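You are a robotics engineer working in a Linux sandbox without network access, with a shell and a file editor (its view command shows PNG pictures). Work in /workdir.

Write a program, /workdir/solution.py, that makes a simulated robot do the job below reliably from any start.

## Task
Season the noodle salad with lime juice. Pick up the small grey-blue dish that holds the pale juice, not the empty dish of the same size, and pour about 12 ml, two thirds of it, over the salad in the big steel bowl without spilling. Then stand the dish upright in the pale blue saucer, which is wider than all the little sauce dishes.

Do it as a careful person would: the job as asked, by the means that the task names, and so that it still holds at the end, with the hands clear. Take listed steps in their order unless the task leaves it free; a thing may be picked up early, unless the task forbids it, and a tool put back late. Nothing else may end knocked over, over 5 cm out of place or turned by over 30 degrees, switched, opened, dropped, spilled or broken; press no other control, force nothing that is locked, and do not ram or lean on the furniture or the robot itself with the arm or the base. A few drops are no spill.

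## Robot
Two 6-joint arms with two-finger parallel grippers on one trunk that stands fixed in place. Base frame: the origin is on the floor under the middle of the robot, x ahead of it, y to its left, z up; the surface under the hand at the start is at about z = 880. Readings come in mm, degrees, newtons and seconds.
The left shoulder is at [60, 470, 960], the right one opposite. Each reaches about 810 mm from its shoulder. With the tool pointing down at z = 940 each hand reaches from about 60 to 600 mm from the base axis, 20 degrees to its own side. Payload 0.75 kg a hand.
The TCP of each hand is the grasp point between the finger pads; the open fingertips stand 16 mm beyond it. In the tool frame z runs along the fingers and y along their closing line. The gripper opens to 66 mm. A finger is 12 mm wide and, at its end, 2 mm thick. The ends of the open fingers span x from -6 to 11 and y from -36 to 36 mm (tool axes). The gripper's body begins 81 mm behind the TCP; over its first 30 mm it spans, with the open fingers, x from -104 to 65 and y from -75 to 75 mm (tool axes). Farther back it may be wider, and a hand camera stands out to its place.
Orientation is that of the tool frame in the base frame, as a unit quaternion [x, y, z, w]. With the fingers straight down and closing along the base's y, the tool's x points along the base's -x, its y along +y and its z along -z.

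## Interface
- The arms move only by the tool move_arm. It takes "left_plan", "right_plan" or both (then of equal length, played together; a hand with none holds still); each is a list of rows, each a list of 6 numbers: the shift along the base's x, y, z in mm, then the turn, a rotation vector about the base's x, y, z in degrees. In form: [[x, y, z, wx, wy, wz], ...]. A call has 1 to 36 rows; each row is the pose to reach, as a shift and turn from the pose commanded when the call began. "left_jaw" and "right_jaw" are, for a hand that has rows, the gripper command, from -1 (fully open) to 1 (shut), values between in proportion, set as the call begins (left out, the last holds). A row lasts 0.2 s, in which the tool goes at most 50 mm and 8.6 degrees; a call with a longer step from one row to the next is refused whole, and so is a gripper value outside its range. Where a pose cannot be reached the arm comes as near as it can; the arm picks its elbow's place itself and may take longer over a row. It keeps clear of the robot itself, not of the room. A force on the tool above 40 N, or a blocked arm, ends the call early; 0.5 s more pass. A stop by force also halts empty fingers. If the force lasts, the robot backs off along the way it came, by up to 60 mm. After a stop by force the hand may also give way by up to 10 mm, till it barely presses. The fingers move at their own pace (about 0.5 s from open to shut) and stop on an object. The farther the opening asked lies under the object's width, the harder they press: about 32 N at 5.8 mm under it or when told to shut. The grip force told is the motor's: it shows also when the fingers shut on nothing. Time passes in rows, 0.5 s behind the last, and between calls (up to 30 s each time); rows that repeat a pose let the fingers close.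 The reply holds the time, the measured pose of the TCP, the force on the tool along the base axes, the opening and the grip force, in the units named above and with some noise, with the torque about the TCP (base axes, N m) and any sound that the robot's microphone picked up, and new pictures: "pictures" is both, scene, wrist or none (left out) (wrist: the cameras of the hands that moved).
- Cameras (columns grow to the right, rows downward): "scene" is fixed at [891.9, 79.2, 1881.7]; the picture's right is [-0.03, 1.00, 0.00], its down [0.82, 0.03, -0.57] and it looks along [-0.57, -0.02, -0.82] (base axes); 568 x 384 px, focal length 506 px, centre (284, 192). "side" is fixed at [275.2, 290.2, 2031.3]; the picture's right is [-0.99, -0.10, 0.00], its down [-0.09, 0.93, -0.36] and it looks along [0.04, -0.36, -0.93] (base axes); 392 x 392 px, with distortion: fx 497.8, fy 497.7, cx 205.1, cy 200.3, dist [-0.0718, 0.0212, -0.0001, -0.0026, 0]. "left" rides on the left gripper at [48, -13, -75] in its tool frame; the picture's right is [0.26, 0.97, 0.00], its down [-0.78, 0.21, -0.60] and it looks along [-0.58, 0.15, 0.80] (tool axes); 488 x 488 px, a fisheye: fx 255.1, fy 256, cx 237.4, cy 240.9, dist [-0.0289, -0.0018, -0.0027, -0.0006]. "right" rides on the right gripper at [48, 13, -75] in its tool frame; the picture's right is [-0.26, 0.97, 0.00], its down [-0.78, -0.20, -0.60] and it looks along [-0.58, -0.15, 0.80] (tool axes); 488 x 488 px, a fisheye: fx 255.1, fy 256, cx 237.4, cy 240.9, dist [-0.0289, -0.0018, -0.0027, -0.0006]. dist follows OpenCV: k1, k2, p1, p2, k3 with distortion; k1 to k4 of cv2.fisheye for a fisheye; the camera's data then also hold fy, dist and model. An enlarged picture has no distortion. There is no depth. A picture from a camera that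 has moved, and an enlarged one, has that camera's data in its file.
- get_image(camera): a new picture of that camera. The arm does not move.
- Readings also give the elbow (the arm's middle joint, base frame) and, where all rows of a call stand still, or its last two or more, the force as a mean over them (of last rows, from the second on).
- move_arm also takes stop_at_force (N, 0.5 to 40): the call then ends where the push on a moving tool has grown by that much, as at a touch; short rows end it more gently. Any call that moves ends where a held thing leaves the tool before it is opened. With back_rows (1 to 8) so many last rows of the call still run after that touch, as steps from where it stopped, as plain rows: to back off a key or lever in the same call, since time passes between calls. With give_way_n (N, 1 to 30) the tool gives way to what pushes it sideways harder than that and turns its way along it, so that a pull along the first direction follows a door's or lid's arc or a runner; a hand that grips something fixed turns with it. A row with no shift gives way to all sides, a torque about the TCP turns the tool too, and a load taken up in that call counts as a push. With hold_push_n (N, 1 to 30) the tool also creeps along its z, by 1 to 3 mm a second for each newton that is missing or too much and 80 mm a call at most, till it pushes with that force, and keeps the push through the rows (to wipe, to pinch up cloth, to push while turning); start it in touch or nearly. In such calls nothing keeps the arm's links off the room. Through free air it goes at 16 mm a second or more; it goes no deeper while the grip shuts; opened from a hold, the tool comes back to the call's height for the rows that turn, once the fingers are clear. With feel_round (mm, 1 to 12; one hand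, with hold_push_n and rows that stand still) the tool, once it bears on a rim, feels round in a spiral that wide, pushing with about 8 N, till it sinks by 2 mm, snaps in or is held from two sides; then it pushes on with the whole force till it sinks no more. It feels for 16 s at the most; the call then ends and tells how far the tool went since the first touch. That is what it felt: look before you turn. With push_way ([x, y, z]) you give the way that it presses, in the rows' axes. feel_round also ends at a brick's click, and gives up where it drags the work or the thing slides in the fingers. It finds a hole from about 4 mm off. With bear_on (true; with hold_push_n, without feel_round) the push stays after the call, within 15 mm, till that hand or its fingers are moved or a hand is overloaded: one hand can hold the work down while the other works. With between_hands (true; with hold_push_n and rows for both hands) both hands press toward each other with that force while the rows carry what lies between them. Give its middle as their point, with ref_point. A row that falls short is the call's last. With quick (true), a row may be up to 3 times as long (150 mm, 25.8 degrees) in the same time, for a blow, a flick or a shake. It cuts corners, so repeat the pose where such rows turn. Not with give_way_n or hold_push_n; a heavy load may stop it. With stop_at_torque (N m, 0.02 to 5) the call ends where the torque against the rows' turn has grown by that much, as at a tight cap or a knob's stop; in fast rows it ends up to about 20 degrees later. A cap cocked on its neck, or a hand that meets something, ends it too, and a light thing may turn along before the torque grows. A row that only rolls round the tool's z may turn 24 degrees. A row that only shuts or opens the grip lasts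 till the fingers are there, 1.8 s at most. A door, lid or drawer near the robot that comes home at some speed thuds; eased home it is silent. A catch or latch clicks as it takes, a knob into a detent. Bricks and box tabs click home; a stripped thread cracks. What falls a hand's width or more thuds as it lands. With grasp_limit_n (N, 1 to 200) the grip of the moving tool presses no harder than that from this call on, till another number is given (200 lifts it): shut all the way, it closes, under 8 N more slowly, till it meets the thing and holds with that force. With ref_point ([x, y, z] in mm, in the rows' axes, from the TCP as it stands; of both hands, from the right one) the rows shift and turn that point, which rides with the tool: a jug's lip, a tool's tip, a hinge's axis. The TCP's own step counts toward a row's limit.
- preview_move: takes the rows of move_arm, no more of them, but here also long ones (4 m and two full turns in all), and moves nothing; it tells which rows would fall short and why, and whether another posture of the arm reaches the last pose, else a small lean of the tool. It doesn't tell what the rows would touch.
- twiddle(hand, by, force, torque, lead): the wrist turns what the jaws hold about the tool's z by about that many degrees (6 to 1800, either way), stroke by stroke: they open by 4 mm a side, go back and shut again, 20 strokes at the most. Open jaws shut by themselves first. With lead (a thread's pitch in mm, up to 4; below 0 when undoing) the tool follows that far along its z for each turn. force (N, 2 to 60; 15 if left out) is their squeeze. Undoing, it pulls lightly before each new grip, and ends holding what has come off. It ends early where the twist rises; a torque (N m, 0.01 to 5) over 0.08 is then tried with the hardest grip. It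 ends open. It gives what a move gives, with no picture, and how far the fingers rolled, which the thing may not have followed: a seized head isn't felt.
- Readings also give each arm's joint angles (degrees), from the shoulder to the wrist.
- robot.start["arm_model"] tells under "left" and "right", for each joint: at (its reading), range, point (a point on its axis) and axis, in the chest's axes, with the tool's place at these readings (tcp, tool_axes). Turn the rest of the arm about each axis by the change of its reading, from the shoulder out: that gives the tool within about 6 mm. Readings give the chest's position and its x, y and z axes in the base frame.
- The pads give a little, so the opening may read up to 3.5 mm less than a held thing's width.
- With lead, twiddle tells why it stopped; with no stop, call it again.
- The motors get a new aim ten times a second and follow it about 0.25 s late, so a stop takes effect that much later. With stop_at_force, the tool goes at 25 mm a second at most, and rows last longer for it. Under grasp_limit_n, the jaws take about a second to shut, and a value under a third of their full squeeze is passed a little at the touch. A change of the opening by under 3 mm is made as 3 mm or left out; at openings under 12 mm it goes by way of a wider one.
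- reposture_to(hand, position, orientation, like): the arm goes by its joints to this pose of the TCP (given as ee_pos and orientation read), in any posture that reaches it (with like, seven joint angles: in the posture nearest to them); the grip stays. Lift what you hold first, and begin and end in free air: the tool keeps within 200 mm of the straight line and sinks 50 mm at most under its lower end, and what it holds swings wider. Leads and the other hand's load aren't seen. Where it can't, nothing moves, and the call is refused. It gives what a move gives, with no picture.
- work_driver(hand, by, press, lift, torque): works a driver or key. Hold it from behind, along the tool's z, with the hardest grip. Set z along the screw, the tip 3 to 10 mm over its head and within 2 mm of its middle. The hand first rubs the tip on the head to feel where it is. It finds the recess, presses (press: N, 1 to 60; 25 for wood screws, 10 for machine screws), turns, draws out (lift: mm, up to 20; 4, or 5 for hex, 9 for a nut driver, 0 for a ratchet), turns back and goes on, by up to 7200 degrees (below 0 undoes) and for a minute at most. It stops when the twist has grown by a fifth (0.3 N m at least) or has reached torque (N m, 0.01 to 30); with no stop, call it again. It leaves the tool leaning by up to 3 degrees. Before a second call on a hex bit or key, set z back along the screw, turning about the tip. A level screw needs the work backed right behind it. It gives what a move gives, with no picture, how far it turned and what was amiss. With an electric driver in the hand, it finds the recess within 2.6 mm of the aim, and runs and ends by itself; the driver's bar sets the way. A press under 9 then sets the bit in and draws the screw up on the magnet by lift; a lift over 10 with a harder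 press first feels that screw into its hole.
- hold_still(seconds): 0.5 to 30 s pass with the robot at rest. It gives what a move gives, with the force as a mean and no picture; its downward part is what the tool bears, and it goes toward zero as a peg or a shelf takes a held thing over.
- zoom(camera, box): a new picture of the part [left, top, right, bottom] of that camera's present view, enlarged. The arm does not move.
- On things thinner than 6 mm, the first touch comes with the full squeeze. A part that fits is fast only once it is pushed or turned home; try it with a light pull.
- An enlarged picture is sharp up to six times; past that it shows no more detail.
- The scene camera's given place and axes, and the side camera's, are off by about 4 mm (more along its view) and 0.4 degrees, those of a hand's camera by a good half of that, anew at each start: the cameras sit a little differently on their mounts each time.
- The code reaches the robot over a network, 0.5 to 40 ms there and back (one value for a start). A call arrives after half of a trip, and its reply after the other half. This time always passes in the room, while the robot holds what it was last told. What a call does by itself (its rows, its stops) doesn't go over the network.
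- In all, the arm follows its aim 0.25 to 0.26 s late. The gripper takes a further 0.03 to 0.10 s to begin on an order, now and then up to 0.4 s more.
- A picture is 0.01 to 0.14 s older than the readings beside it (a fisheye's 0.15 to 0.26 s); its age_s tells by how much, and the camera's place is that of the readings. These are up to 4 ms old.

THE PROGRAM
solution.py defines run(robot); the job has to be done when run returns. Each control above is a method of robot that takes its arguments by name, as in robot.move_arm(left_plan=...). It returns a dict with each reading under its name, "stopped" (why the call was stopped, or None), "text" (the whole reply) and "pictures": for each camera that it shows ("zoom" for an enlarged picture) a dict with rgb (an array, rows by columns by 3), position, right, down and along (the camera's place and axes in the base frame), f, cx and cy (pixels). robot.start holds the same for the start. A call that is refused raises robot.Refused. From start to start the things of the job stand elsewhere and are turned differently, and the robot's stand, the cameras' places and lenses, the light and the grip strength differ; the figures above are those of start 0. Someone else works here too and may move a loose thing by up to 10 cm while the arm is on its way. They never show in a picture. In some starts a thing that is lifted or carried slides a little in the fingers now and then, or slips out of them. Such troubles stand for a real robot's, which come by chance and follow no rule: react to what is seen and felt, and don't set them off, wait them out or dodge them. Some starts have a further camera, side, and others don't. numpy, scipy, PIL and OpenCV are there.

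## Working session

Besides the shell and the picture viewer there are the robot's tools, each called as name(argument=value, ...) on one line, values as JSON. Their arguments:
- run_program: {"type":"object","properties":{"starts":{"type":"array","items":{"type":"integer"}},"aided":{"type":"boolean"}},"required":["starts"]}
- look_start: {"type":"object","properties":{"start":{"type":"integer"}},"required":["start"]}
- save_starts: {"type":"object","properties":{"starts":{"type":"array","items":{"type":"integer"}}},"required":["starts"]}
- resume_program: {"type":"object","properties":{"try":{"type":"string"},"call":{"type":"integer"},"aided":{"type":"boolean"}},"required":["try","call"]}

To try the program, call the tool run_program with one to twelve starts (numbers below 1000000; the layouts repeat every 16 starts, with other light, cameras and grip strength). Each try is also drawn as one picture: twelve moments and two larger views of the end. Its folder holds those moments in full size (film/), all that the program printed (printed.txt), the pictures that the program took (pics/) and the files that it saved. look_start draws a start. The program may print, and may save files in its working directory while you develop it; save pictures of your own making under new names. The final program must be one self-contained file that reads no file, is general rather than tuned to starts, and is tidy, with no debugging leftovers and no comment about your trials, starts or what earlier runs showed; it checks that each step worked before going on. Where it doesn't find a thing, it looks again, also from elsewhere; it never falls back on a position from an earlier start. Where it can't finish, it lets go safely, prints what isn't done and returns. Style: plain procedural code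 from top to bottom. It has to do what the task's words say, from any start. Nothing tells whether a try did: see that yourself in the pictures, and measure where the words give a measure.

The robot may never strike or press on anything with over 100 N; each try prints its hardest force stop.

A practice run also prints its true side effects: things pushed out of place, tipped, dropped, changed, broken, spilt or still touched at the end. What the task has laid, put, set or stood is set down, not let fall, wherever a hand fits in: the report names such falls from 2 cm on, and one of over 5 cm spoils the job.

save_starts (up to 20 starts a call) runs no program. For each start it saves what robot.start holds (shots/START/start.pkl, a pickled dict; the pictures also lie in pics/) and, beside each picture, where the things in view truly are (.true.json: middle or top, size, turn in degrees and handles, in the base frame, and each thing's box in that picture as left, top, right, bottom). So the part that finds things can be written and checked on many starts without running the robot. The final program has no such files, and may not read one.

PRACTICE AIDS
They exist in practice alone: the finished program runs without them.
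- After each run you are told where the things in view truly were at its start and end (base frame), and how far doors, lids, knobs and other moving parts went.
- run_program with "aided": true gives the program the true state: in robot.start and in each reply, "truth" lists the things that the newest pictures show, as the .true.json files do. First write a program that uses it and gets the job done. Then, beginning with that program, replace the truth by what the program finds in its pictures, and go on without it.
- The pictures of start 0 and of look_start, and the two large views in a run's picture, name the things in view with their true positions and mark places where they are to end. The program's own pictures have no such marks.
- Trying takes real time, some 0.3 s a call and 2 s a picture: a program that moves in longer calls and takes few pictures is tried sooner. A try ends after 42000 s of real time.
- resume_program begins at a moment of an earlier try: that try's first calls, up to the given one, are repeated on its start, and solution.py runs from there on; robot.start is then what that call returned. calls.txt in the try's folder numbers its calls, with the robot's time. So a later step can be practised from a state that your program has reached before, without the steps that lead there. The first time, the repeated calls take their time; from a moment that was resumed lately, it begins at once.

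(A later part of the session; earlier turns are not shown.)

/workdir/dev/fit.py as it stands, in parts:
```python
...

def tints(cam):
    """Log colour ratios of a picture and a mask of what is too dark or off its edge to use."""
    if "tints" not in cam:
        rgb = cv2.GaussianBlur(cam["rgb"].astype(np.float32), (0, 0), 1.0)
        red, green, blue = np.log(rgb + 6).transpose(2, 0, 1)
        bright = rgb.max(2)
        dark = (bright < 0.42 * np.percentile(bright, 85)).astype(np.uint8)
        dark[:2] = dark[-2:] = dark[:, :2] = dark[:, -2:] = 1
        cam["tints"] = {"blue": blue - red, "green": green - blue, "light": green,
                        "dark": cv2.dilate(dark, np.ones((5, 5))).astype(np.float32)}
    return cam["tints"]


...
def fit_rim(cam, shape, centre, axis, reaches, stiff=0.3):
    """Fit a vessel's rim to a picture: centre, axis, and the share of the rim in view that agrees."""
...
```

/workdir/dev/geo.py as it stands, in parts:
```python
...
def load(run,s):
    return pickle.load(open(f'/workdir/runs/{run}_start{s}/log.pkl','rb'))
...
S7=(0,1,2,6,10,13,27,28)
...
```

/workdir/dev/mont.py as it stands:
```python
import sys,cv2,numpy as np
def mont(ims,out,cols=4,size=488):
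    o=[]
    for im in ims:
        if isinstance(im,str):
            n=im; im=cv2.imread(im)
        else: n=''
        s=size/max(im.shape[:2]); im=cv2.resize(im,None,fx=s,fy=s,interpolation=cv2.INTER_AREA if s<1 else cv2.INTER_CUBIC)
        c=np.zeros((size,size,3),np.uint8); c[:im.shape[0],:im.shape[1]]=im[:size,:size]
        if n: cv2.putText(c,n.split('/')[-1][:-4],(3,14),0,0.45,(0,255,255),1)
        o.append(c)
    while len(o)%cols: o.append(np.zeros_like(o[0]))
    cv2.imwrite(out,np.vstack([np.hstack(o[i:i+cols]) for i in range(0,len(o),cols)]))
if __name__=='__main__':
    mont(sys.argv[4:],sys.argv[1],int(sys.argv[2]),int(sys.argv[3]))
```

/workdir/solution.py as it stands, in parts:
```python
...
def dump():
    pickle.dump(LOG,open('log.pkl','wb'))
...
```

View /workdir/dev/m.png

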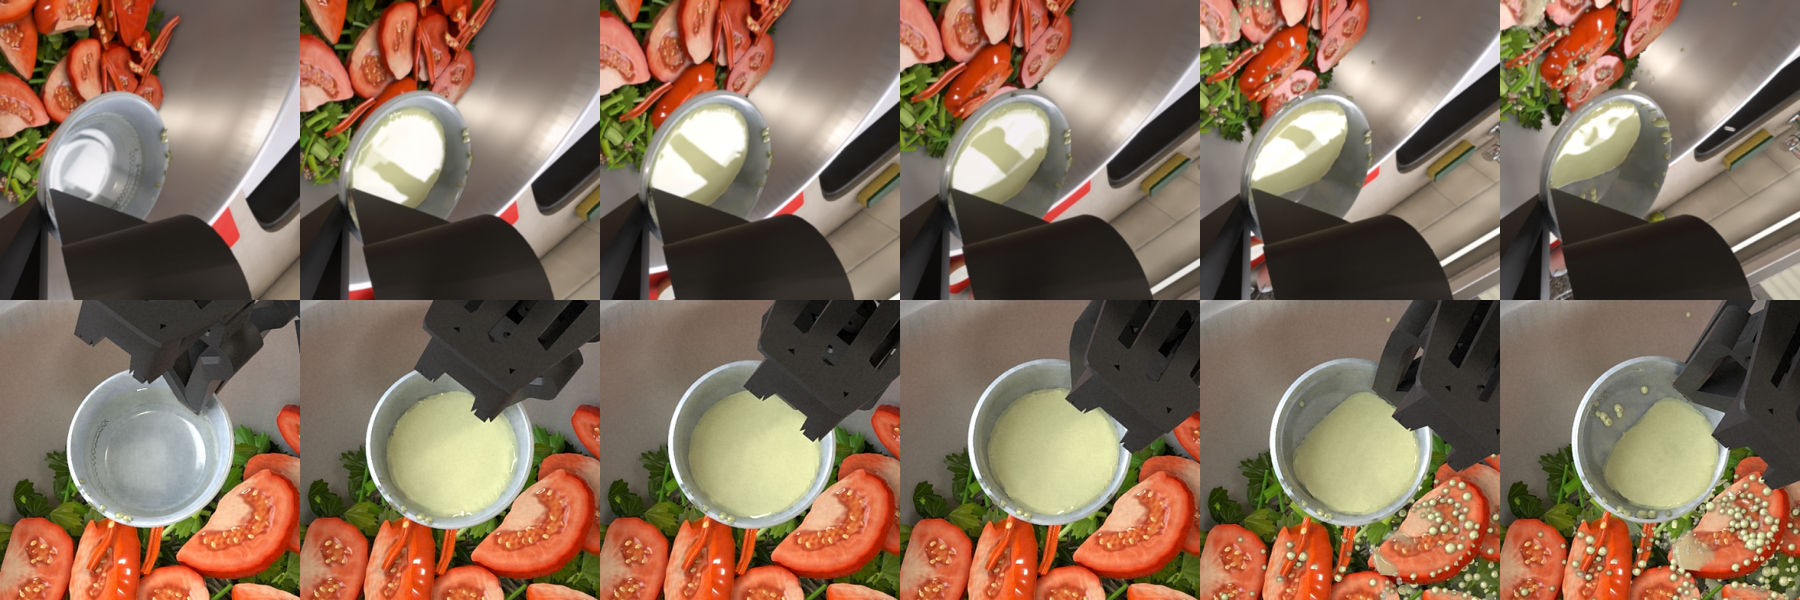

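```bash
cd /workdir/dev; cat > v13.py <<'E'
from geo import *
for s in S7[:5]:
    L=dict(load('007',s)); print(s)
    for (q,d,way,lag,err),n in zip(L['trace'],L['note']+['']*9):
        print('  q',q.round(0),'d',d.round(1),'way',way.astype(int),'lag',lag.round(2))
print(L['note'])
print(pickle.load(open('../shots/0/start.pkl','rb'))['arm_model']['right'])
E
python3 v13.py
```

```text
0
  q [39. 10. 75.  0. 95. 39.] d [  2.   18.8   0.6   0.3 -19.2   2.1] way [ 1  1 -1  1 -1  1] lag [ 0.28  0.65 -1.08  0.21  0.01  0.37]
  q [ 18.  -8. 114.  25.  66.  14.] d [-20.5 -18.3  38.3  25.2 -28.5 -24.1] way [-1 -1  1  1 -1 -1] lag [-0.04 -0.74 -0.21  0.18  0.07 -0.32]
  q [ 25.  -9. 123.  22.  56.  19.] d [ 6.7 -1.1  9.1 -3.7 -9.6  4.7] way [ 1 -1  1 -1 -1  1] lag [ 0.3  -0.54 -0.27 -0.21 -0.14  0.05]
  q [ 26.  -6. 125.  23.  51.  18.] d [ 1.7  2.7  1.8  1.2 -5.3 -1.1] way [ 1  1  1  1 -1 -1] lag [ 0.16  1.36 -0.53  0.16  0.17 -0.19]
  q [ 26. -13. 113.  19.  68.  25.] d [  0.1  -5.7 -11.8  -4.1  17.1   7.7] way [ 0 -1 -1 -1  1  1] lag [ 0.11 -0.85 -0.87  0.03  0.11 -0.  ]
  q [59.  6. 93.  0. 56. 90.] d [ 32.4  19.1 -20.1 -19.4 -12.1  64.5] way [ 1  1 -1 -1  1  1] lag [-0.11  0.39 -0.97  0.65  0.06 -0.11]
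  q [13.  5. 94.  5. 56. 79.] d [-45.7  -1.6   1.3   4.9  -0.3 -10.9] way [-1  1 -1  1  1 -1] lag [-0.22  0.47 -1.04  0.61  0.41 -0.29]
1
  q [ 52.  41.  24.   0. 114.  52.] d [ -7.9  27.8 -22.1  -0.   -5.7  -8. ] way [-1  1 -1  0  1 -1] lag [-0.13  1.34 -2.37  0.02  1.2  -0.22]
  q [ 17. -10. 116.  25.  67.  13.] d [-35.  -51.5  90.1  26.  -46.6 -39.2] way [-1 -1  1  1 -1 -1] lag [ 0.55 -0.52  0.03 -0.38 -0.48  0.48]
  q [ 23. -12. 127.  27.  54.  13.] d [  5.6  -2.2  10.4   1.1 -12.3   0.4] way [ 1 -1  1  1 -1  1] lag [ 0.76 -0.19 -0.03 -0.32 -0.94  0.34]
  q [ 25.  -9. 128.  28.  49.  12.] d [ 2.1  3.5  1.8  1.5 -5.4 -1.3] way [ 1  1  1  1 -1 -1] lag [ 0.7   1.44 -0.43 -0.5  -0.58  0.64]
  q [ 24. -15. 116.  23.  66.  21.] d [  0.   -6.5 -12.2  -4.8  17.3   9.2] way [ 0 -1 -1 -1  1  1] lag [ 0.66 -0.14 -0.8  -0.71 -0.33  0.71]
  q [65. 35. 49.  0. 71. 90.] d [ 40.9  50.8 -65.8 -24.7   3.8  69.9] way [ 1  1 -1 -1  1  1] lag [-0.02  1.27 -2.74  0.49  1.12 -0.09]
  q [28. 19. 75.  4. 61. 81.] d [-37.2 -15.9  25.    3.6  -9.1  -8.3] way [-1  1 -1  1  1 -1] lag [-0.17  1.04 -1.64  0.6   0.66 -0.47]
2
  q [ 40.  27.  50.   0. 103.  39.] d [-20.4  15.7  -0.2  -0.2 -15.5 -20.6] way [-1  1 -1 -1 -1 -1] lag [ 0.17  0.94 -1.67 -0.23  0.33  0.32]
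  q [25.  7. 96. 24. 66. 21.] d [-14.4 -20.   45.6  24.6 -35.9 -17.8] way [-1 -1  1  1 -1 -1] lag [ 0.44 -0.69 -0.57 -0.44 -0.17  0.35]
  q [ 27.   7. 104.  32.  58.  16.] d [ 1.5  0.2  7.2  7.4 -8.2 -4.5] way [ 1  1  1  1 -1 -1] lag [ 0.51  1.05 -0.52 -0.11 -0.09  0.08]
  q [ 28.   9. 105.  33.  55.  16.] d [ 1.8  2.7  0.6  1.2 -3.4 -0.8] way [ 1  1  1  1 -1 -1] lag [ 0.5   0.96 -0.44 -0.22 -0.48  0.13]
  q [28.  5. 93. 29. 69. 25.] d [ -0.1  -4.6 -10.8  -4.1  14.3   9.2] way [ 0 -1 -1 -1  1  1] lag [ 0.59 -0.86 -1.38 -0.68  0.1   0.57]
  q [57. 20. 74.  0. 62. 90.] d [ 29.4  14.8 -19.1 -30.   -8.4  65.6] way [ 1  1 -1 -1  1  1] lag [ 0.02  0.93 -1.86  0.58  0.78 -0.07]
  q [17. 18. 77.  4. 61. 81.] d [-40.1  -2.    2.6   4.4  -0.4  -9.3] way [-1  1 -1  1  1 -1] lag [-0.02  0.92 -1.61  0.23  0.45  0.04]
6
  q [39. 10. 75.  0. 95. 39.] d [  3.3  24.4   1.5   0.2 -25.6   3.8] way [ 1  1 -1  1 -1  1] lag [ 0.02  0.62 -1.18  0.12  0.23 -0.12]
  q [ -6. -15. 120.  26.  76.  -6.] d [-45.3 -25.4  45.   26.3 -18.2 -45.9] way [-1 -1  1  1  1 -1] lag [ 0.44 -0.6  -0.15 -0.36 -0.16  0.17]
  q [ -3. -16. 130.  29.  69.  -8.] d [ 2.8 -1.3  8.7  2.2 -6.3 -0.7] way [ 1 -1  1  1 -1 -1] lag [ 0.53 -0.36 -0.14 -0.04 -0.39 -0.03]
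  q [ -1. -14. 132.  30.  64.  -8.] d [ 2.7  2.   3.   1.5 -5.8 -0.6] way [ 1  1  1  1 -1 -1] lag [ 0.57  1.28 -0.47 -0.21 -0.26  0.14]
  q [ -1. -20. 120.  27.  81.   1.] d [  0.2  -5.8 -12.4  -2.9  16.7   9.4] way [ 0 -1 -1 -1  1  1] lag [ 0.42 -0.75 -0.97 -0.33  0.19  0.19]
  q [59.  6. 93.  0. 56. 90.] d [ 59.8  26.8 -26.9 -27.8 -24.9  89. ] way [ 1  1 -1 -1  1  1] lag [-0.07  0.55 -1.14  0.23  0.36 -0.11]
  q [13.  5. 94.  5. 56. 79.] d [-45.2  -1.6   1.6   4.2  -0.1 -10. ] way [-1  1 -1  1  1 -1] lag [-0.49  0.79 -1.53  0.78  0.54 -0.9 ]
10
  q [ 48.  26.  51.   0. 103.  48.] d [ -1.7  17.7  -2.9   0.3 -14.7  -1.5] way [-1  1 -1  1 -1 -1] lag [-0.09  0.66 -1.12  0.1   0.06 -0.35]
  q [ 50.  -9. 115.  11.  51.  65.] d [  2.2 -36.3  63.9  10.1 -51.2  17.6] way [ 1 -1  1  1 -1  1] lag [-0.24 -0.18 -0.27  0.88 -0.3  -0.72]
  q [ 58.  -6. 121.   2.  39.  76.] d [  7.9   3.1   5.7  -8.7 -12.2  10.4] way [ 1  1  1 -1 -1  1] lag [-0.13  1.43 -0.67  0.42 -0.2  -0.68]
  q [ 58.  -2. 121.   2.  35.  75.] d [ 0.2  4.3  0.   0.3 -4.5  0.2] way [ 0  1 -1  1 -1 -1] lag [-0.26  1.53 -1.18  1.1   0.04 -1.14]
  q [ 58.  -9. 110.   1.  52.  77.] d [  0.2  -5.9 -11.5  -1.   17.9   1. ] way [ 0 -1 -1 -1  1  1] lag [-0.48 -0.57 -0.94  0.61  0.07 -0.74]
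  q [63. 24. 68.  0. 64. 90.] d [  4.8  32.4 -41.1  -1.4  10.2  12.7] way [ 1  1 -1 -1  1  1] lag [-0.23  0.96 -1.97  1.02  1.07 -0.49]
  q [23. 13. 83.  4. 59. 81.] d [-39.9 -10.2  14.6   4.6  -4.3  -9.4] way [-1  1 -1  1  1 -1] lag [-0.21  0.81 -1.5   0.46  0.74 -0.34]
['move [ 380. -115. 1070.] err [ 0.2 -0.1 -5.8 -0.3  0.6 -0.1] F [-15.0, -14.9, -9.6] w 66.0 t 2.8 ', 'move [ 283.1 -162.5 1003. ] err [-4.3 -2.9 -0.2 -0.4  0.1 -0.3] F [8.6, 11.0, 3.6] w 21.2 t 5.6 ', 'move [ 262.  -138.5  961. ] err [-0.9 -3.7  0.1 -0.3 -0.4 -0. ] F [2.0, 1.0, 8.0] w 21.2 t 8.1 ', 'move [ 267.4 -128.8  938.6] err [-0.6 -1.7 -0.  -0.  -0.2 -0.3] F [-3.0, -2.6, 4.5] w 21.2 t 9.8 ', 'move [ 266.8 -130.5 1028.6] err [-0.9 -1.1 -2.4 -0.6 -0.   0.1] F [-0.2, 1.7, -9.3] w 21.2 t 11.8 ', 'move [ 313.3   28.1 1023.6] err [  0.4  -0.7 -10.4  -0.9  -0.3   0.2] F [-8.9, -19.5, -6.4] w 2.4 t 14.5 ', 'move [ 523.7 -258.2 1023.6] err [-1.   0.2 -6.4 -0.2  0.5  0. ] F [-15.5, -6.0, -6.6] w 2.4 t 19.3 ']
{'at': [36.4, -8.63, 0.0, 75.52, -0.2, 113.53, 36.22], 'range': [[-175.0, 175.0], [-104.0, 70.0], [0.0, 0.0], [2.0, 178.0], [-175.0, 175.0], [-105.0, 126.0], [-175.0, 175.0]], 'point': [[60.0, -470.0, -48.0], [60.0, -470.0, 0.0], [60.0, -470.0, 0.0], [71.1, -461.8, 305.5], [219.2, -352.6, 384.1], [293.2, -298.1, 423.3], [292.8, -298.8, 318.6]], 'axis': [[0.0, 0.0, 1.0], [-0.5934, 0.8049, 0.0], [0.0, 0.0, 0.0], [-0.5934, 0.8049, 0.0], [0.7403, 0.5458, 0.3926], [-0.5923, 0.8057, -0.0032], [-0.004, -0.0069, -1.0]], 'slides': [False, False, False, False, False, False, False], 'tcp': [292.5, -299.4, 223.6], 'tool_axes': [[-1.0, -0.0009, 0.0032], [-0.001, 1.0, -0.0069], [-0.0032, -0.0069, -1.0]]}
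```

```bash
mkdir -p /workdir/src && cd /workdir/src && cat > a_head.py <<'E'
"""Pour two thirds of the lime juice over the salad and stand the dish in the saucer.

Lengths are in mm, angles in degrees, volumes in ml. The right arm does the job. Its readings
are some degrees off, so each thing is measured with the wrist camera just before it is needed.
"""
import cv2
import numpy as np
from scipy.ndimage import gaussian_filter1d, map_coordinates
from scipy.optimize import least_squares
from scipy.spatial.transform import Rotation as Rot
import pickle  #D

UP = np.array([0.0, 0.0, 1.0])
DOWN = Rot.from_quat([0, 1, 0, 0])
COUNTER = 880.0
ROUND = np.linspace(0, 2 * np.pi, 120, endpoint=False)

# Rims: radius of the lip's middle, its half thickness, its height, and the wall's lean.
DISH = {"radius": 31.8, "lip": 1.4, "height": 25.7, "flare": 28}
SAUCER = {"radius": 45.6, "lip": 1.4, "height": 20.0, "flare": 45}
BOWL = {"radius": 137.0, "lip": 2.0, "height": 96.0, "flare": 40}

# Front inner corner of an open fingertip and the middle line of the fingers, in tool axes.
TIP = np.array([7.5, 33.1, 16.0])
FINGER_X = 2.5
WALL_LEAN = 25
PINCH_DEPTH = 13.5

JOINTS = [0, 1, 3, 4, 5, 6]
FRICTION = np.array([0.15, 0.85, 0.35, 0.2, 0.25, 0.2])
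LOG = []  #D


def keep(tag, data):  #D
    LOG.append((tag, data))  #D
    return data  #D
#D
#D
class Trouble(Exception):
    """A step that cannot be finished."""


E
cat > b_geo.py <<'E'
# ---------------------------------------------------------------- geometry

def unit(v):
    v = np.asarray(v, float)
    return v / np.linalg.norm(v, axis=-1, keepdims=True)


def level(v, up=UP):
    """The direction of v within the plane square to up."""
    return unit(v - up * (v @ up))


def angle(a, b):
    return np.degrees(np.arccos(np.clip(unit(a) @ unit(b), -1, 1)))


def turn(axis, degrees):
    return Rot.from_rotvec(unit(axis) * np.radians(degrees))


def frame(up, ahead):
    ahead = level(ahead, up)
    return Rot.from_matrix(np.c_[ahead, np.cross(up, ahead), up])


def across(n):
    """Two unit vectors square to n and to each other."""
    u = unit(np.cross(n, np.eye(3)[np.argmin(np.abs(n[:2]))]))
    return u, np.cross(n, u)


def spokes(n):
    u, v = across(n)
    return np.cos(ROUND)[:, None] * u + np.sin(ROUND)[:, None] * v


def pose(reading):
    return np.array(reading["right_ee_pos"], float), Rot.from_quat(reading["right_orientation"])


def pose_gap(p, R, p0, R0):
    return np.r_[p - p0, np.degrees((R * R0.inv()).as_rotvec())]


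E
cat > c_motion.py <<'E'
# ---------------------------------------------------------------- motion

def forward(model, q):
    """Tool position, orientation and Jacobian (per degree) at joint angles q."""
    spin, shift, axes = np.eye(3), np.zeros(3), []
    for reading, j in zip(q, JOINTS):
        axis, point = unit(model["axis"][j]), np.array(model["point"][j], float)
        axes.append((spin @ axis, spin @ point + shift))
        step = cv2.Rodrigues(axis * np.radians(reading - model["at"][j]))[0]
        spin, shift = spin @ step, spin @ (point - step @ point) + shift
    tcp = spin @ model["tcp"] + shift
    a, o = np.array(axes).transpose(1, 0, 2)
    jacobian = np.hstack([np.radians(np.cross(a, tcp - o)), a]).T
    return tcp + model["chest"], Rot.from_matrix(spin @ np.array(model["tool_axes"]).T), jacobian


def inverse(model, p, R, q):
    """Joint angles near q for a tool pose, and whether they reach it."""
    for _ in range(40):
        p0, R0, jacobian = forward(model, q)
        gap = pose_gap(p, R, p0, R0)
        if np.abs(gap).max() < 0.01:
            break
        step = np.linalg.solve(jacobian.T @ jacobian + 0.003 * np.eye(6), jacobian.T @ gap)
        q = q + step / max(1, np.abs(step).max() / 15)
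    low, high = np.array(model["range"])[JOINTS].T
    return q, np.abs(gap).max() < 0.5 and bool(np.all((q > low + 3) & (q < high - 3)))


def joints(arm):
    readings = np.array(arm["now"]["right_joint angles"], float)[JOINTS]
    return inverse(arm["model"], *pose(arm["now"]), readings)[0]


def new_arm(robot):
    start = robot.start
    model = dict(start["arm_model"]["right"], chest=np.array(start["chest position"], float))
    return {"robot": robot, "model": model, "now": start, "aim": pose(start), "sag": np.zeros(6),
            "shoulder": model["chest"] + model["point"][1], "camera_shift": np.zeros(3)}


def follow(arm, path, hold, **options):
    """Run through tool poses, one a row, leading each joint by its friction and its sag."""
    model = arm["model"]
    q = first = mark = joints(arm)
    lead = inverse(model, *arm["aim"], q)[0] - q
    rows, way = [], np.zeros(6)
    for p, R in path + path[-1:] * hold:
        q, reached = inverse(model, p, R, q)
        if not reached:
            raise Trouble("a pose is out of the arm's reach")
        moved = np.abs(q - mark) > 0.06
        way, mark = np.where(moved, np.sign(q - mark), way), np.where(moved, q, mark)
        wanted = np.where(way != 0, arm["sag"] + way * FRICTION, lead)
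        lead = lead + np.clip(wanted - lead, -0.7 * FRICTION, 0.7 * FRICTION)
        rows.append(pose_gap(*forward(model, q + lead)[:2], *arm["aim"]))
    arm["now"] = arm["robot"].move_arm(right_plan=np.array(rows).tolist(), **options)
    if arm["now"]["stopped"]:
        arm["aim"] = pose(arm["now"])
        return
    arm["aim"] = forward(model, q + lead)[:2]
    real = joints(arm)
    lag = q + lead - real
    sag = np.where(way * (real - first) > 0.15, 0.2 * arm["sag"] + 0.8 * (lag - way * FRICTION), arm["sag"])
    arm["sag"] = np.clip(np.clip(sag, lag - FRICTION, lag + FRICTION), -3, 3)
    keep("trace", (q, real - first, way, lag, real - q))  #D


def move(arm, p, R, speed=150, spin=30, point=np.zeros(3), hold=2, **options):
    """Ease to a pose, the given tool point going straight; speeds are peaks. False if stopped."""
    p0, R0 = pose(arm["now"])
    swing = (R * R0.inv()).as_rotvec()
    begin, end = p0 + R0.apply(point), p + R.apply(point)
    seconds = 1.6 * max(np.linalg.norm(end - begin) / speed, np.degrees(np.linalg.norm(swing)) / spin)
    rows = max(3, int(np.ceil(seconds / 0.2)))
    parts = int(np.ceil(rows / (36 - hold)))
    rows = int(np.ceil(rows / parts))
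    ease = 0.5 - 0.5 * np.cos(np.pi * np.arange(1, rows + 1) / rows)
    for part in range(parts):
        path = []
        for s in (part + ease) / parts:
            Rs = Rot.from_rotvec(swing * s) * R0
            path.append((begin + s * (end - begin) - Rs.apply(point), Rs))
        follow(arm, path, hold, **options)
        if arm["now"]["stopped"]:
            break
    r = arm["now"]  #D
    keep("note", f"t {r['time_s']} move {np.round(p, 1)} err {np.round(pose_gap(*pose(r), p, R), 1)} F {r['right_ft_force']} w {r['right_grip_width']} {r['stopped'] or ''}")  #D
    return not arm["now"]["stopped"]


def settle(arm, p, R, within, **options):
    """Move to a pose and correct until the reading is near it. False if stopped."""
    for _ in range(4):
        if not move(arm, p, R, **options):
            return False
        if np.linalg.norm(pose(arm["now"])[0] - p) < within:
            break
    return True


def set_jaws(arm, opening, rows=3, **options):
    """Ask for an opening of the fingers with the arm at rest, and return the opening read."""
    arm["now"] = arm["robot"].move_arm(right_plan=[[0] * 6] * rows, right_jaw=1 - opening / 33, **options)
    if arm["now"]["stopped"]:
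        arm["aim"] = pose(arm["now"])
    r = arm["now"]  #D
    keep("note", f"t {r['time_s']} jaws {opening} {options} w {r['right_grip_width']} f {r['right_grip_force']} p {r['right_ee_pos']} {r['stopped'] or ''}")  #D
    return arm["now"]["right_grip_width"]


E
cat > d_cam.py <<'E'
# ---------------------------------------------------------------- cameras

def project(cam, points):
    local = (np.atleast_2d(points) - cam["position"]) @ np.array([cam["right"], cam["down"], cam["along"]]).T
    x, y, z = local.T
    if cam.get("model") == "fisheye":
        r = np.hypot(x, y) + 1e-9
        t = np.arctan2(r, z)
        gain = t * np.polyval([*cam["dist"][::-1], 1], t * t) / r
        x, y = x * gain, y * gain
    else:
        x, y = x / np.maximum(z, 1), y / np.maximum(z, 1)
        if cam.get("dist") is not None:
            k1, k2, p1, p2, k3 = cam["dist"]
            r2 = np.minimum(x * x + y * y, 1.5)
            gain = np.polyval([k3, k2, k1, 1], r2)
            x, y = (x * gain + 2 * p1 * x * y + p2 * (r2 + 2 * x * x),
                    y * gain + 2 * p2 * x * y + p1 * (r2 + 2 * y * y))
    return np.c_[cam["cx"] + cam["f"] * x, cam["cy"] + cam.get("fy", cam["f"]) * y]


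def sample(image, uv):
    return map_coordinates(image, [uv[..., 1], uv[..., 0]], order=1, mode="nearest")


def placed(arm, cam, name):
    """A picture's data, with the wrist camera's place corrected."""
    cam = dict(cam, name=name)
    shift = pose(arm["now"])[1].apply(arm["camera_shift"]) if name == "right" else 0
    cam["position"] = np.array(cam["position"], float) + shift
    return cam


def look(arm, name="right", tag="look"):
    reply = arm["robot"].get_image(camera=name)
    keep(tag, dict(placed(arm, reply["pictures"][name], name), state=arm["now"], truth=reply.get("truth")))  #D
    return placed(arm, reply["pictures"][name], name)


def close_up(arm, cam, centre, radius, tag="zoom"):
    """An enlarged picture round a point of the camera's present view, or None if it is out of view."""
    height, width = cam["rgb"].shape[:2]
    uv = project(cam, centre + radius * spokes(unit(centre - cam["position"])))
    middle, half = (uv.min(0) + uv.max(0)) / 2, np.ptp(uv, axis=0).max() / 2
    box = np.clip(np.r_[middle - half, middle + half], 0, [width, height] * 2).round().astype(int)
    if min(box[2:] - box[:2]) < max(half, 8):
        return None
    reply = arm["robot"].zoom(camera=cam["name"], box=box.tolist())
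    keep(tag, dict(placed(arm, reply["pictures"]["zoom"], cam["name"]), state=arm["now"], truth=reply.get("truth")))  #D
    return placed(arm, reply["pictures"]["zoom"], cam["name"])


def in_tool(arm, cam):
    """The same picture with its camera given in tool axes."""
    p, R = pose(arm["now"])
    axes = {key: R.inv().apply(cam[key]) for key in ("right", "down", "along")}
    return dict(cam, position=R.inv().apply(cam["position"] - p), **axes)


def find_tip(cam, side):
    """Where the front inner corner of an open finger appears on the plane of the tips, and how well."""
    grain = 0.2
    x, y = np.meshgrid(np.arange(-18, 18, grain) + TIP[0], side * (np.arange(-16, 16, grain) + TIP[1]), indexing="ij")
    uv = project(cam, np.c_[x.ravel(), y.ravel(), np.full(x.size, TIP[2])]).reshape(*x.shape, 2)
    patch = sample(cam["rgb"].max(2).astype(np.float32), uv)
    dark, light = np.percentile(patch, [10, 70])
    patch = np.clip((patch - dark) / max(light - dark, 30), 0.2, 0.6)
    a, b = np.meshgrid(np.arange(-30, 16) * grain, np.arange(-15, 31) * grain, indexing="ij")
    corner = 1 - ((b >= 0) & (a <= -0.25 * np.maximum(b - 2, 0))).astype(np.float32)
    match = cv2.matchTemplate(patch.astype(np.float32), corner, cv2.TM_CCOEFF_NORMED)
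    i, j = np.unravel_index(match.argmax(), match.shape)
    return np.array([x[i + 30, j + 15] + grain / 2, y[i + 30, j + 15] - side * grain / 2, TIP[2]]), match[i, j]


def calibrate(arm, cam):
    """Correct the wrist camera's place by the open fingertips. False if they don't stand out."""
    cam = in_tool(arm, cam)
    (a, score_a), (b, score_b) = find_tip(cam, -1), find_tip(cam, 1)
    shift = TIP * [1, 0, 1] - 2 * TIP[1] / (b[1] - a[1]) * ((a + b) / 2 - cam["position"]) - cam["position"]
    keep("note", f"calibrate {shift.round(1)} {score_a:.2f} {score_b:.2f} {a[0] - b[0]:.1f}")  #D
    if min(score_a, score_b) < 0.9 or abs(a[0] - b[0]) > 2 or np.linalg.norm(shift) > 14:
        return False
    arm["camera_shift"] = arm["camera_shift"] + shift
    return True


E
python3 - <<'E'
s=open('/workdir/dev/fit.py').read()
open('/workdir/src/e_fit.py','w').write('# ---------------------------------------------------------------- rims\n\n'+s[s.index('def tints'):]+'\n\n')
E
cat > z_x1.py <<'E'
def thing(r, name):
    t = r['truth']
    if isinstance(t, dict): t = t.get('things', t)
    for a in t:
        if name in a['name']: return a
def pinch_pose(centre, axis, side, back=0.0):
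    side, lean = level(side, axis), np.radians(WALL_LEAN)
    z, y = -np.cos(lean) * axis - np.sin(lean) * side, np.sin(lean) * axis - np.cos(lean) * side
    R = Rot.from_matrix(np.c_[np.cross(y, z), y, z])
    return centre + (DISH["radius"] - 0.4) * side + R.apply([-FINGER_X, 0, PINCH_DEPTH - TIP[2] - back]), R
def held(arm, tag, Ct, nt, fit=True):
    c = look(arm, tag=tag); p, R = pose(arm['now'])
    z = in_tool(arm, close_up(arm, c, p + R.apply(Ct), 42, tag + '_z'))
    if fit:
        Ct, nt, q = fit_rim(z, DISH, Ct, nt, (3, 1.5, .8))
        keep('note', f'held {tag} {Ct.round(1)} {nt.round(3)} {q:.2f}')
    return Ct, nt
def above(arm, tag, Ct):
    p, R = pose(arm['now'])
    if 'side' in arm['robot'].start['pictures']:
        close_up(arm, dict(arm['robot'].start['pictures']['side'], name='side'), p + R.apply(Ct), 55, tag + '_s')
def job(robot):
    r = keep('start', robot.start); arm = new_arm(robot)
    D = np.array(thing(r, 'lime juice')['centre']); B = np.array(thing(r, 'steel')['centre']); S = B + [195, -289, -29]
    way, lipz = OPT(D)
    keep('note', f'way {way} lip {lipz}')
    move(arm, np.array([B[0] + 20, B[1] - 235, 1070]), DOWN)
    c = look(arm, tag='cal'); calibrate(arm, c)
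    e = level(D - B); C = D + [0, 0, 13]; n = UP
    p, R = pinch_pose(C, n, e, 100); move(arm, p + R.apply([-25, 0, 0]), R, right_jaw=0.35)
    c = look(arm, tag='far'); z = close_up(arm, c, C, 70, 'far_z')
    C, n, q = fit_rim(z, DISH, C, n, (20, 14, 10, 6, 3, 1.5, .8)); keep('note', f'dish {C.round(1)} {n.round(3)} {q:.2f}')
    for back in (55, 28):
        move(arm, *pinch_pose(C, n, e, back), speed=60)
        c = look(arm, tag='near'); z = close_up(arm, c, C, 42, 'near_z')
        C, n, q = fit_rim(z, DISH, C, n, (6, 3, 1.5, .8)); keep('note', f'dish {C.round(1)} {n.round(3)} {q:.2f}')
    settle(arm, *pinch_pose(C, n, e, 8), 1.5, speed=30)
    settle(arm, *pinch_pose(C, n, e), 1.2, speed=20)
    up = n; p, R = pose(arm['now']); Ct, nt = R.inv().apply(C - p), R.inv().apply(n)
    Ct, nt = held(arm, 'open', Ct, nt)
    for f in (3, 7, 15, 30):
        set_jaws(arm, 0, 8 if f == 3 else 3, grasp_limit_n=f)
    Ct, nt = held(arm, 'shut', Ct, nt)
    p, R = pose(arm['now'])
    move(arm, p + 15 * up, R, speed=15); Ct, nt = held(arm, 'lift1', Ct, nt)
    R = frame(up, e) * frame(nt, [0, -1, 0] * np.ones(3)).inv()
    move(arm, np.r_[(p + 125 * up)], R, speed=50); Ct, nt = held(arm, 'lift2', Ct, nt)
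    e = level(arm['shoulder'] - B)
    R0 = frame(up, e) * frame(nt, np.array([0, -1., 0])).inv()
    d = level(R0.apply([way, 0, 0]), up); Lt = Ct + 31.8 * R0.inv().apply(d)
    zoff = C[2] - 905.7
    L = np.r_[B[:2], lipz + zoff] + 30 * e - 10 * d
    move(arm, np.r_[L[:2], 1025 + zoff] - R0.apply(Lt), R0, speed=90, spin=20)
    held(arm, 'over', Ct, nt, False); above(arm, 'over', Ct)
    def tilt(a, dz=0, spin=6, hold=8):
        R = turn(np.cross(up, d), a) * R0
        move(arm, L + [0, 0, dz] - R.apply(Lt), R, speed=40, spin=spin, point=Lt, hold=hold)
        held(arm, 't%d' % a, Ct, nt, False); above(arm, 't%d' % a, Ct)
    tilt(0, 20)
    tilt(12, 6)
    for a in (18, 22, 25, 28, 31, 34): tilt(a, spin=3, hold=12)
    tilt(0, 25, 10)
    p, R = pose(arm['now']); move(arm, np.r_[p[:2], 1030], R, speed=60)
    held(arm, 'after', Ct, nt, False); above(arm, 'after', Ct)
    e = level(arm['shoulder'] - S)
    R = frame(up, e) * frame(nt, np.array([0, -1., 0])).inv()
    move(arm, np.r_[S[:2], 1025] + 40 * e + R.apply([-60, 0, 0]) - R.apply(Ct), R, speed=120, spin=25)
    c = look(arm, tag='saucer'); z = close_up(arm, c, S, 90, 'saucer_z')
    S, n, q = fit_rim(z, SAUCER, S, up, (20, 14, 10, 6, 3, 1.5, .8)); keep('note', f'saucer {S.round(1)} {n.round(3)} {q:.2f}')
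    R = frame(n, e) * frame(nt, np.array([0, -1., 0])).inv()
    move(arm, S + 60 * n + R.apply([-45, 0, 0]) - R.apply(Ct), R, speed=80)
    c = look(arm, tag='saucer2'); z = close_up(arm, c, S, 60, 'saucer2_z')
    S, n, q = fit_rim(z, SAUCER, S, n, (6, 3, 1.5, .8)); keep('note', f'saucer {S.round(1)} {n.round(3)} {q:.2f}')
    Ct, nt = held(arm, 'pre', Ct, nt)
    R = frame(n, e) * frame(nt, np.array([0, -1., 0])).inv()
    for h in (35, 18):
        settle(arm, S + h * n - R.apply(Ct), R, 2, speed=40)
    for h in (14, 11, 9, 7):
        move(arm, S + h * n - R.apply(Ct), R, speed=10)
        held(arm, 'down%d' % h, Ct, nt, False)
    set_jaws(arm, 14, 6, grasp_limit_n=5)
    p, R = pose(arm['now']); move(arm, p + R.apply([0, 0, -30]), R, speed=25)
    held(arm, 'free', Ct + [0, 0, 30], nt)
    move(arm, p + R.apply([0, 0, -30]) + [0, 0, 100], R)
    close_up(arm, dict(r['pictures']['scene'], name='scene'), S, 70, 'end_sc')
    close_up(arm, dict(r['pictures']['side'], name='side'), S, 60, 'end_s')
    close_up(arm, dict(r['pictures']['side'], name='side'), B, 180, 'end_bowl')
def OPT(D):
    return (1 if D[1] < -215 else -1), 958
def run(robot):
    try:
        job(robot)
    except Exception as x:
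        import traceback; traceback.print_exc()
    pickle.dump(LOG, open('log.pkl', 'wb'))
E
cat a_head.py b_geo.py c_motion.py d_cam.py e_fit.py z_x1.py > ../solution.py; cd ..; python3 -c "import solution"; python3 - <<'E'
import json
for s in range(16):
    t=json.load(open(f'/workdir/shots/{s}/pics/000_right.true.json'))['things']
    print(s,[ (a['name'][:9],a.get('centre',a.get('top'))) for a in t if 'lime' in a['name'] or 'steel' in a['name']])
E
```

```text
0 [('grey-blue', [340.0, -212.0, 893.0]), ('big steel', [360.0, 20.0, 929.0])]
1 [('grey-blue', [329.0, -220.0, 893.0]), ('big steel', [360.0, 170.0, 929.0])]
2 [('grey-blue', [396.0, -143.0, 893.0]), ('big steel', [410.0, 70.0, 929.0])]
3 [('grey-blue', [419.0, -222.0, 893.0]), ('big steel', [360.0, 20.0, 929.0])]
4 [('grey-blue', [351.0, -346.0, 893.0]), ('big steel', [360.0, 20.0, 929.0])]
5 [('grey-blue', [335.0, -281.0, 893.0]), ('big steel', [360.0, 20.0, 929.0])]
6 [('grey-blue', [321.0, -335.0, 893.0]), ('big steel', [360.0, 20.0, 929.0])]
7 [('grey-blue', [300.0, -156.0, 893.0]), ('big steel', [360.0, 70.0, 929.0])]
8 [('grey-blue', [394.0, -148.0, 893.0]), ('big steel', [360.0, 70.0, 929.0])]
9 [('grey-blue', [422.0, -161.0, 893.0]), ('big steel', [360.0, 120.0, 929.0])]
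10 [('grey-blue', [286.0, -82.0, 893.0]), ('big steel', [360.0, 120.0, 929.0])]
11 [('grey-blue', [482.0, -290.0, 893.0]), ('big steel', [410.0, 20.0, 929.0])]
12 [('grey-blue', [464.0, -142.0, 893.0]), ('big steel', [410.0, 70.0, 929.0])]
13 [('grey-blue', [432.0, -116.0, 893.0]), ('big steel', [360.0, 120.0, 929.0])]
14 [('grey-blue', [405.0, -246.0, 893.0]), ('big steel', [410.0, 70.0, 929.0])]
15 [('grey-blue', [327.0, -129.0, 893.0]), ('big steel', [410.0, 70.0, 929.0])]
```

run_program(starts=[0,2,3,5], aided=true)

```text
start 0: the program ran to its end; ended at 124 s after 107 calls; force stops 0; side effects: spilled 4 ml or g; something was spilt; picture: runs/008_start0/film.png
truly, at the start (base frame, mm): grey-blue dish of lime juice middle [340.0, -212.0, 893.0], turned 140.0 degrees; big steel salad bowl middle [360.0, 20.0, 929.0], turned -90.0 degrees; saucer top [555.0, -269.0, 884.0], turned -90.0 degrees; slice of tomato middle [307.0, -58.0, 926.0], turned -90.0 degrees; crumb of minced pork middle [372.0, -62.0, 914.0], turned -87.0 degrees; crumb of minced pork middle [361.0, -57.0, 911.0], turned -86.0 degrees; strip of chilli middle [369.0, -59.0, 909.0], turned -73.0 degrees; crumb of minced pork middle [352.0, -54.0, 910.0], turned -90.0 degrees; slice of tomato middle [313.0, -32.0, 914.0], turned -92.0 degrees; strip of chilli middle [285.0, -26.0, 918.0], turned -78.0 degrees; pinch of chopped herbs middle [328.0, -43.0, 903.0], turned -90.0 degrees; pinch of chopped herbs middle [366.0, -46.0, 903.0], turned -90.0 degrees; crumb of minced pork middle [382.0, -43.0, 911.0], turned -90.0 degrees; slice of tomato middle [335.0, -21.0, 917.0], turned -91.0 degrees; pinch of chopped herbs middle [304.0, -24.0, 903.0], turned -90.0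 degrees; pinch of chopped herbs middle [345.0, -20.0, 903.0], turned -91.0 degrees
truly, at the end (base frame, mm): grey-blue dish of lime juice middle [552.0, -290.0, 897.0], turned 75.0 degrees; big steel salad bowl middle [360.0, 20.0, 929.0], turned -90.0 degrees; saucer top [540.0, -289.0, 884.0], turned -88.0 degrees; pale blue saucer middle [540.0, -289.0, 891.0], turned -88.0 degrees; strip of chilli middle [683.0, -268.0, 896.0], turned -88.0 degrees; lilac dish of chilli strips middle [684.0, -278.0, 890.0], turned -90.0 degrees; strip of chilli middle [690.0, -271.0, 895.0], turned -89.0 degrees; half onion middle [634.0, -165.0, 895.0], turned -90.0 degrees; strip of chilli middle [707.0, -283.0, 901.0], turned -90.0 degrees; strip of chilli middle [707.0, -287.0, 899.0], turned -91.0 degrees; half onion middle [626.0, -74.0, 895.0], turned -90.0 degrees; pinch of chopped herbs middle [407.0, -43.0, 910.0], turned 40.0 degrees; red cutting mat middle [630.0, -64.0, 881.0], turned -92.0 degrees; crumb of minced pork middle [358.0, -65.0, 913.0], turned 50.0 degrees; strip of chilli middle [359.0, -57.0, 910.0], turned -74.0 degrees; crumb of minced pork middle [352.0, -55.0, 911.0], turned -123.0 degrees

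start 2: the program ran to its end; ended at 121 s after 106 calls; force stops 0; side effects: none; picture: runs/008_start2/film.png
truly, at the start (base frame, mm): grey-blue dish of lime juice middle [396.0, -143.0, 893.0], turned -139.0 degrees; big steel salad bowl middle [410.0, 70.0, 929.0], turned -90.0 degrees; saucer top [605.0, -219.0, 884.0], turned -90.0 degrees; slice of tomato middle [357.0, -8.0, 926.0], turned -90.0 degrees; strip of chilli middle [335.0, 24.0, 918.0], turned -78.0 degrees; slice of tomato middle [363.0, 18.0, 914.0], turned -92.0 degrees; pinch of chopped herbs middle [378.0, 7.0, 903.0], turned -90.0 degrees; slice of tomato middle [385.0, 29.0, 917.0], turned -91.0 degrees; pinch of chopped herbs middle [354.0, 26.0, 903.0], turned -90.0 degrees; strip of chilli middle [419.0, -9.0, 909.0], turned -73.0 degrees; slice of tomato middle [335.0, 74.0, 921.0], turned -80.0 degrees; pinch of chopped herbs middle [333.0, 60.0, 917.0], turned -88.0 degrees; pinch of chopped herbs middle [416.0, 4.0, 903.0], turned -90.0 degrees; slice of tomato middle [344.0, 75.0, 916.0], turned -90.0 degrees; pinch of chopped herbs middle [395.0, 30.0, 903.0], turned -91.0 degrees; pinch of chopped herbs middle [374.0, 50.0, 903.0], turned -90.0 degrees
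truly, at the end (base frame, mm): grey-blue dish of lime juice middle [606.0, -211.0, 898.0], turned 159.0 degrees; big steel salad bowl middle [410.0, 70.0, 929.0], turned -90.0 degrees; saucer top [605.0, -220.0, 884.0], turned -90.0 degrees; pale blue saucer middle [605.0, -220.0, 891.0], turned -90.0 degrees; strip of chilli middle [733.0, -218.0, 896.0], turned -88.0 degrees; half onion middle [684.0, -115.0, 895.0], turned -90.0 degrees; lilac dish of chilli strips middle [734.0, -228.0, 890.0], turned -90.0 degrees; strip of chilli middle [740.0, -221.0, 895.0], turned -89.0 degrees; strip of chilli middle [757.0, -233.0, 901.0], turned -90.0 degrees; strip of chilli middle [757.0, -237.0, 899.0], turned -91.0 degrees; half onion middle [676.0, -24.0, 895.0], turned -90.0 degrees; crumb of minced pork middle [456.0, 4.0, 911.0], turned -15.0 degrees; red cutting mat middle [680.0, -14.0, 881.0], turned -92.0 degrees; crumb of minced pork middle [413.0, -13.0, 910.0], turned -113.0 degrees; strip of chilli middle [415.0, -9.0, 909.0], turned 86.0 degrees; pinch of chopped herbs middle [453.0, 12.0, 903.0], turned -89.0 degrees

start 3: the program ran to its end; ended at 30 s after 27 calls; force stops 0; side effects: none; picture: runs/008_start3/film.png
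truly, at the start (base frame, mm): grey-blue dish of lime juice middle [419.0, -222.0, 893.0], turned 57.0 degrees; big steel salad bowl middle [360.0, 20.0, 929.0], turned -90.0 degrees; saucer top [555.0, -269.0, 884.0], turned -90.0 degrees; slice of tomato middle [307.0, -58.0, 926.0], turned -90.0 degrees; slice of tomato middle [313.0, -32.0, 914.0], turned -92.0 degrees; strip of chilli middle [285.0, -26.0, 918.0], turned -78.0 degrees; pinch of chopped herbs middle [328.0, -43.0, 903.0], turned -90.0 degrees; pinch of chopped herbs middle [366.0, -46.0, 903.0], turned -90.0 degrees; slice of tomato middle [335.0, -21.0, 917.0], turned -91.0 degrees; pinch of chopped herbs middle [304.0, -24.0, 903.0], turned -90.0 degrees; pinch of chopped herbs middle [345.0, -20.0, 903.0], turned -91.0 degrees; pinch of chopped herbs middle [402.0, -38.0, 903.0], turned -90.0 degrees; pale blue saucer middle [555.0, -269.0, 891.0], turned -90.0 degrees; strip of chilli middle [370.0, -14.0, 913.0], turned -83.0 degrees; strip of chilli middle [391.0, -6.0, 922.0], turned -90.0 degrees; pinch of chopped herbs middle [382.0, -16.0, 903.0], turned -90.0 degrees
truly, at the end (base frame, mm): grey-blue dish of lime juice middle [419.0, -222.0, 893.0], turned 57.0 degrees; big steel salad bowl middle [360.0, 20.0, 929.0], turned -90.0 degrees; saucer top [555.0, -269.0, 884.0], turned -90.0 degrees; pale blue saucer middle [555.0, -269.0, 891.0], turned -90.0 degrees; crumb of minced pork middle [382.0, -43.0, 911.0], turned -90.0 degrees; crumb of minced pork middle [352.0, -54.0, 910.0], turned -90.0 degrees; pinch of chopped herbs middle [366.0, -46.0, 903.0], turned -90.0 degrees; pinch of chopped herbs middle [402.0, -38.0, 903.0], turned -90.0 degrees; slice of tomato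 middle [307.0, -58.0, 926.0], turned -90.0 degrees; half onion middle [634.0, -165.0, 895.0], turned -90.0 degrees; pinch of chopped herbs middle [328.0, -43.0, 903.0], turned -90.0 degrees; strip of chilli middle [391.0, -6.0, 922.0], turned -90.0 degrees; strip of chilli middle [370.0, -14.0, 913.0], turned -83.0 degrees; pinch of chopped herbs middle [382.0, -16.0, 903.0], turned -90.0 degrees; pinch of chopped herbs middle [423.0, -12.0, 903.0], turned -90.0 degrees; forkful of glass noodles with pork middle [379.0, -26.0, 892.0], turned -90.0 degrees
Traceback (most recent call last):
  File "solution.py", line 444, in run
    job(robot)
    ~~~^^^^^^^
  File "solution.py", line 405, in job
    move(arm, np.r_[L[:2], 1025 + zoff] - R0.apply(Lt), R0, speed=90, spin=20)
    ~~~~^^^^^^^^^^^^^^^^^^^^^^^^^^^^^^^^^^^^^^^^^^^^^^^^^^^^^^^^^^^^^^^^^^^^^^
  File "solution.py", line 170, in move
    follow(arm, path, hold, **options)
    ~~~~~~^^^^^^^^^^^^^^^^^^^^^^^^^^^^
  File "solution.py", line 137, in follow
    raise Trouble("a pose is out of the arm's reach")
<run_path>.Trouble: a pose is out of the arm's reach

start 5: the program ran to its end; ended at 117 s after 106 calls; force stops 0; side effects: herbs was pushed out of place; chilli strip was pushed out of place; tomato slice was pushed out of place; chilli strip was pushed out of place; chilli strip was pushed out of place; something was spilt; picture: runs/008_start5/film.png
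truly, at the start (base frame, mm): grey-blue dish of lime juice middle [335.0, -281.0, 893.0], turned -12.0 degrees; big steel salad bowl middle [360.0, 20.0, 929.0], turned -90.0 degrees; saucer top [555.0, -269.0, 884.0], turned -90.0 degrees; slice of tomato middle [307.0, -58.0, 926.0], turned -90.0 degrees; crumb of minced pork middle [372.0, -62.0, 914.0], turned -87.0 degrees; crumb of minced pork middle [361.0, -57.0, 911.0], turned -86.0 degrees; strip of chilli middle [369.0, -59.0, 909.0], turned -73.0 degrees; crumb of minced pork middle [352.0, -54.0, 910.0], turned -90.0 degrees; slice of tomato middle [313.0, -32.0, 914.0], turned -92.0 degrees; strip of chilli middle [285.0, -26.0, 918.0], turned -78.0 degrees; pinch of chopped herbs middle [328.0, -43.0, 903.0], turned -90.0 degrees; pinch of chopped herbs middle [366.0, -46.0, 903.0], turned -90.0 degrees; crumb of minced pork middle [382.0, -43.0, 911.0], turned -90.0 degrees; slice of tomato middle [335.0, -21.0, 917.0], turned -91.0 degrees; pale blue saucer middle [555.0, -269.0, 891.0], turned -90.0 degrees; pinch of chopped herbs middle [304.0, -24.0, 903.0], turned -90.0 degrees
truly, at the end (base frame, mm): grey-blue dish of lime juice middle [552.0, -277.0, 898.0], turned -81.0 degrees; big steel salad bowl middle [360.0, 20.0, 929.0], turned -90.0 degrees; saucer top [551.0, -272.0, 884.0], turned -92.0 degrees; pale blue saucer middle [551.0, -272.0, 891.0], turned -92.0 degrees; half onion middle [634.0, -165.0, 895.0], turned -90.0 degrees; strip of chilli middle [683.0, -268.0, 896.0], turned -88.0 degrees; lilac dish of chilli strips middle [684.0, -277.0, 890.0], turned -90.0 degrees; strip of chilli middle [690.0, -270.0, 895.0], turned -89.0 degrees; strip of chilli middle [707.0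, -283.0, 901.0], turned -90.0 degrees; strip of chilli middle [707.0, -287.0, 899.0], turned -91.0 degrees; half onion middle [626.0, -74.0, 895.0], turned -90.0 degrees; crumb of minced pork middle [372.0, -59.0, 911.0], turned -102.0 degrees; crumb of minced pork middle [399.0, -44.0, 911.0], turned -55.0 degrees; red cutting mat middle [630.0, -64.0, 881.0], turned -92.0 degrees; strip of chilli middle [370.0, -51.0, 910.0], turned -65.0 degrees; pinch of chopped herbs middle [403.0, -37.0, 903.0], turned -87.0 degrees
```

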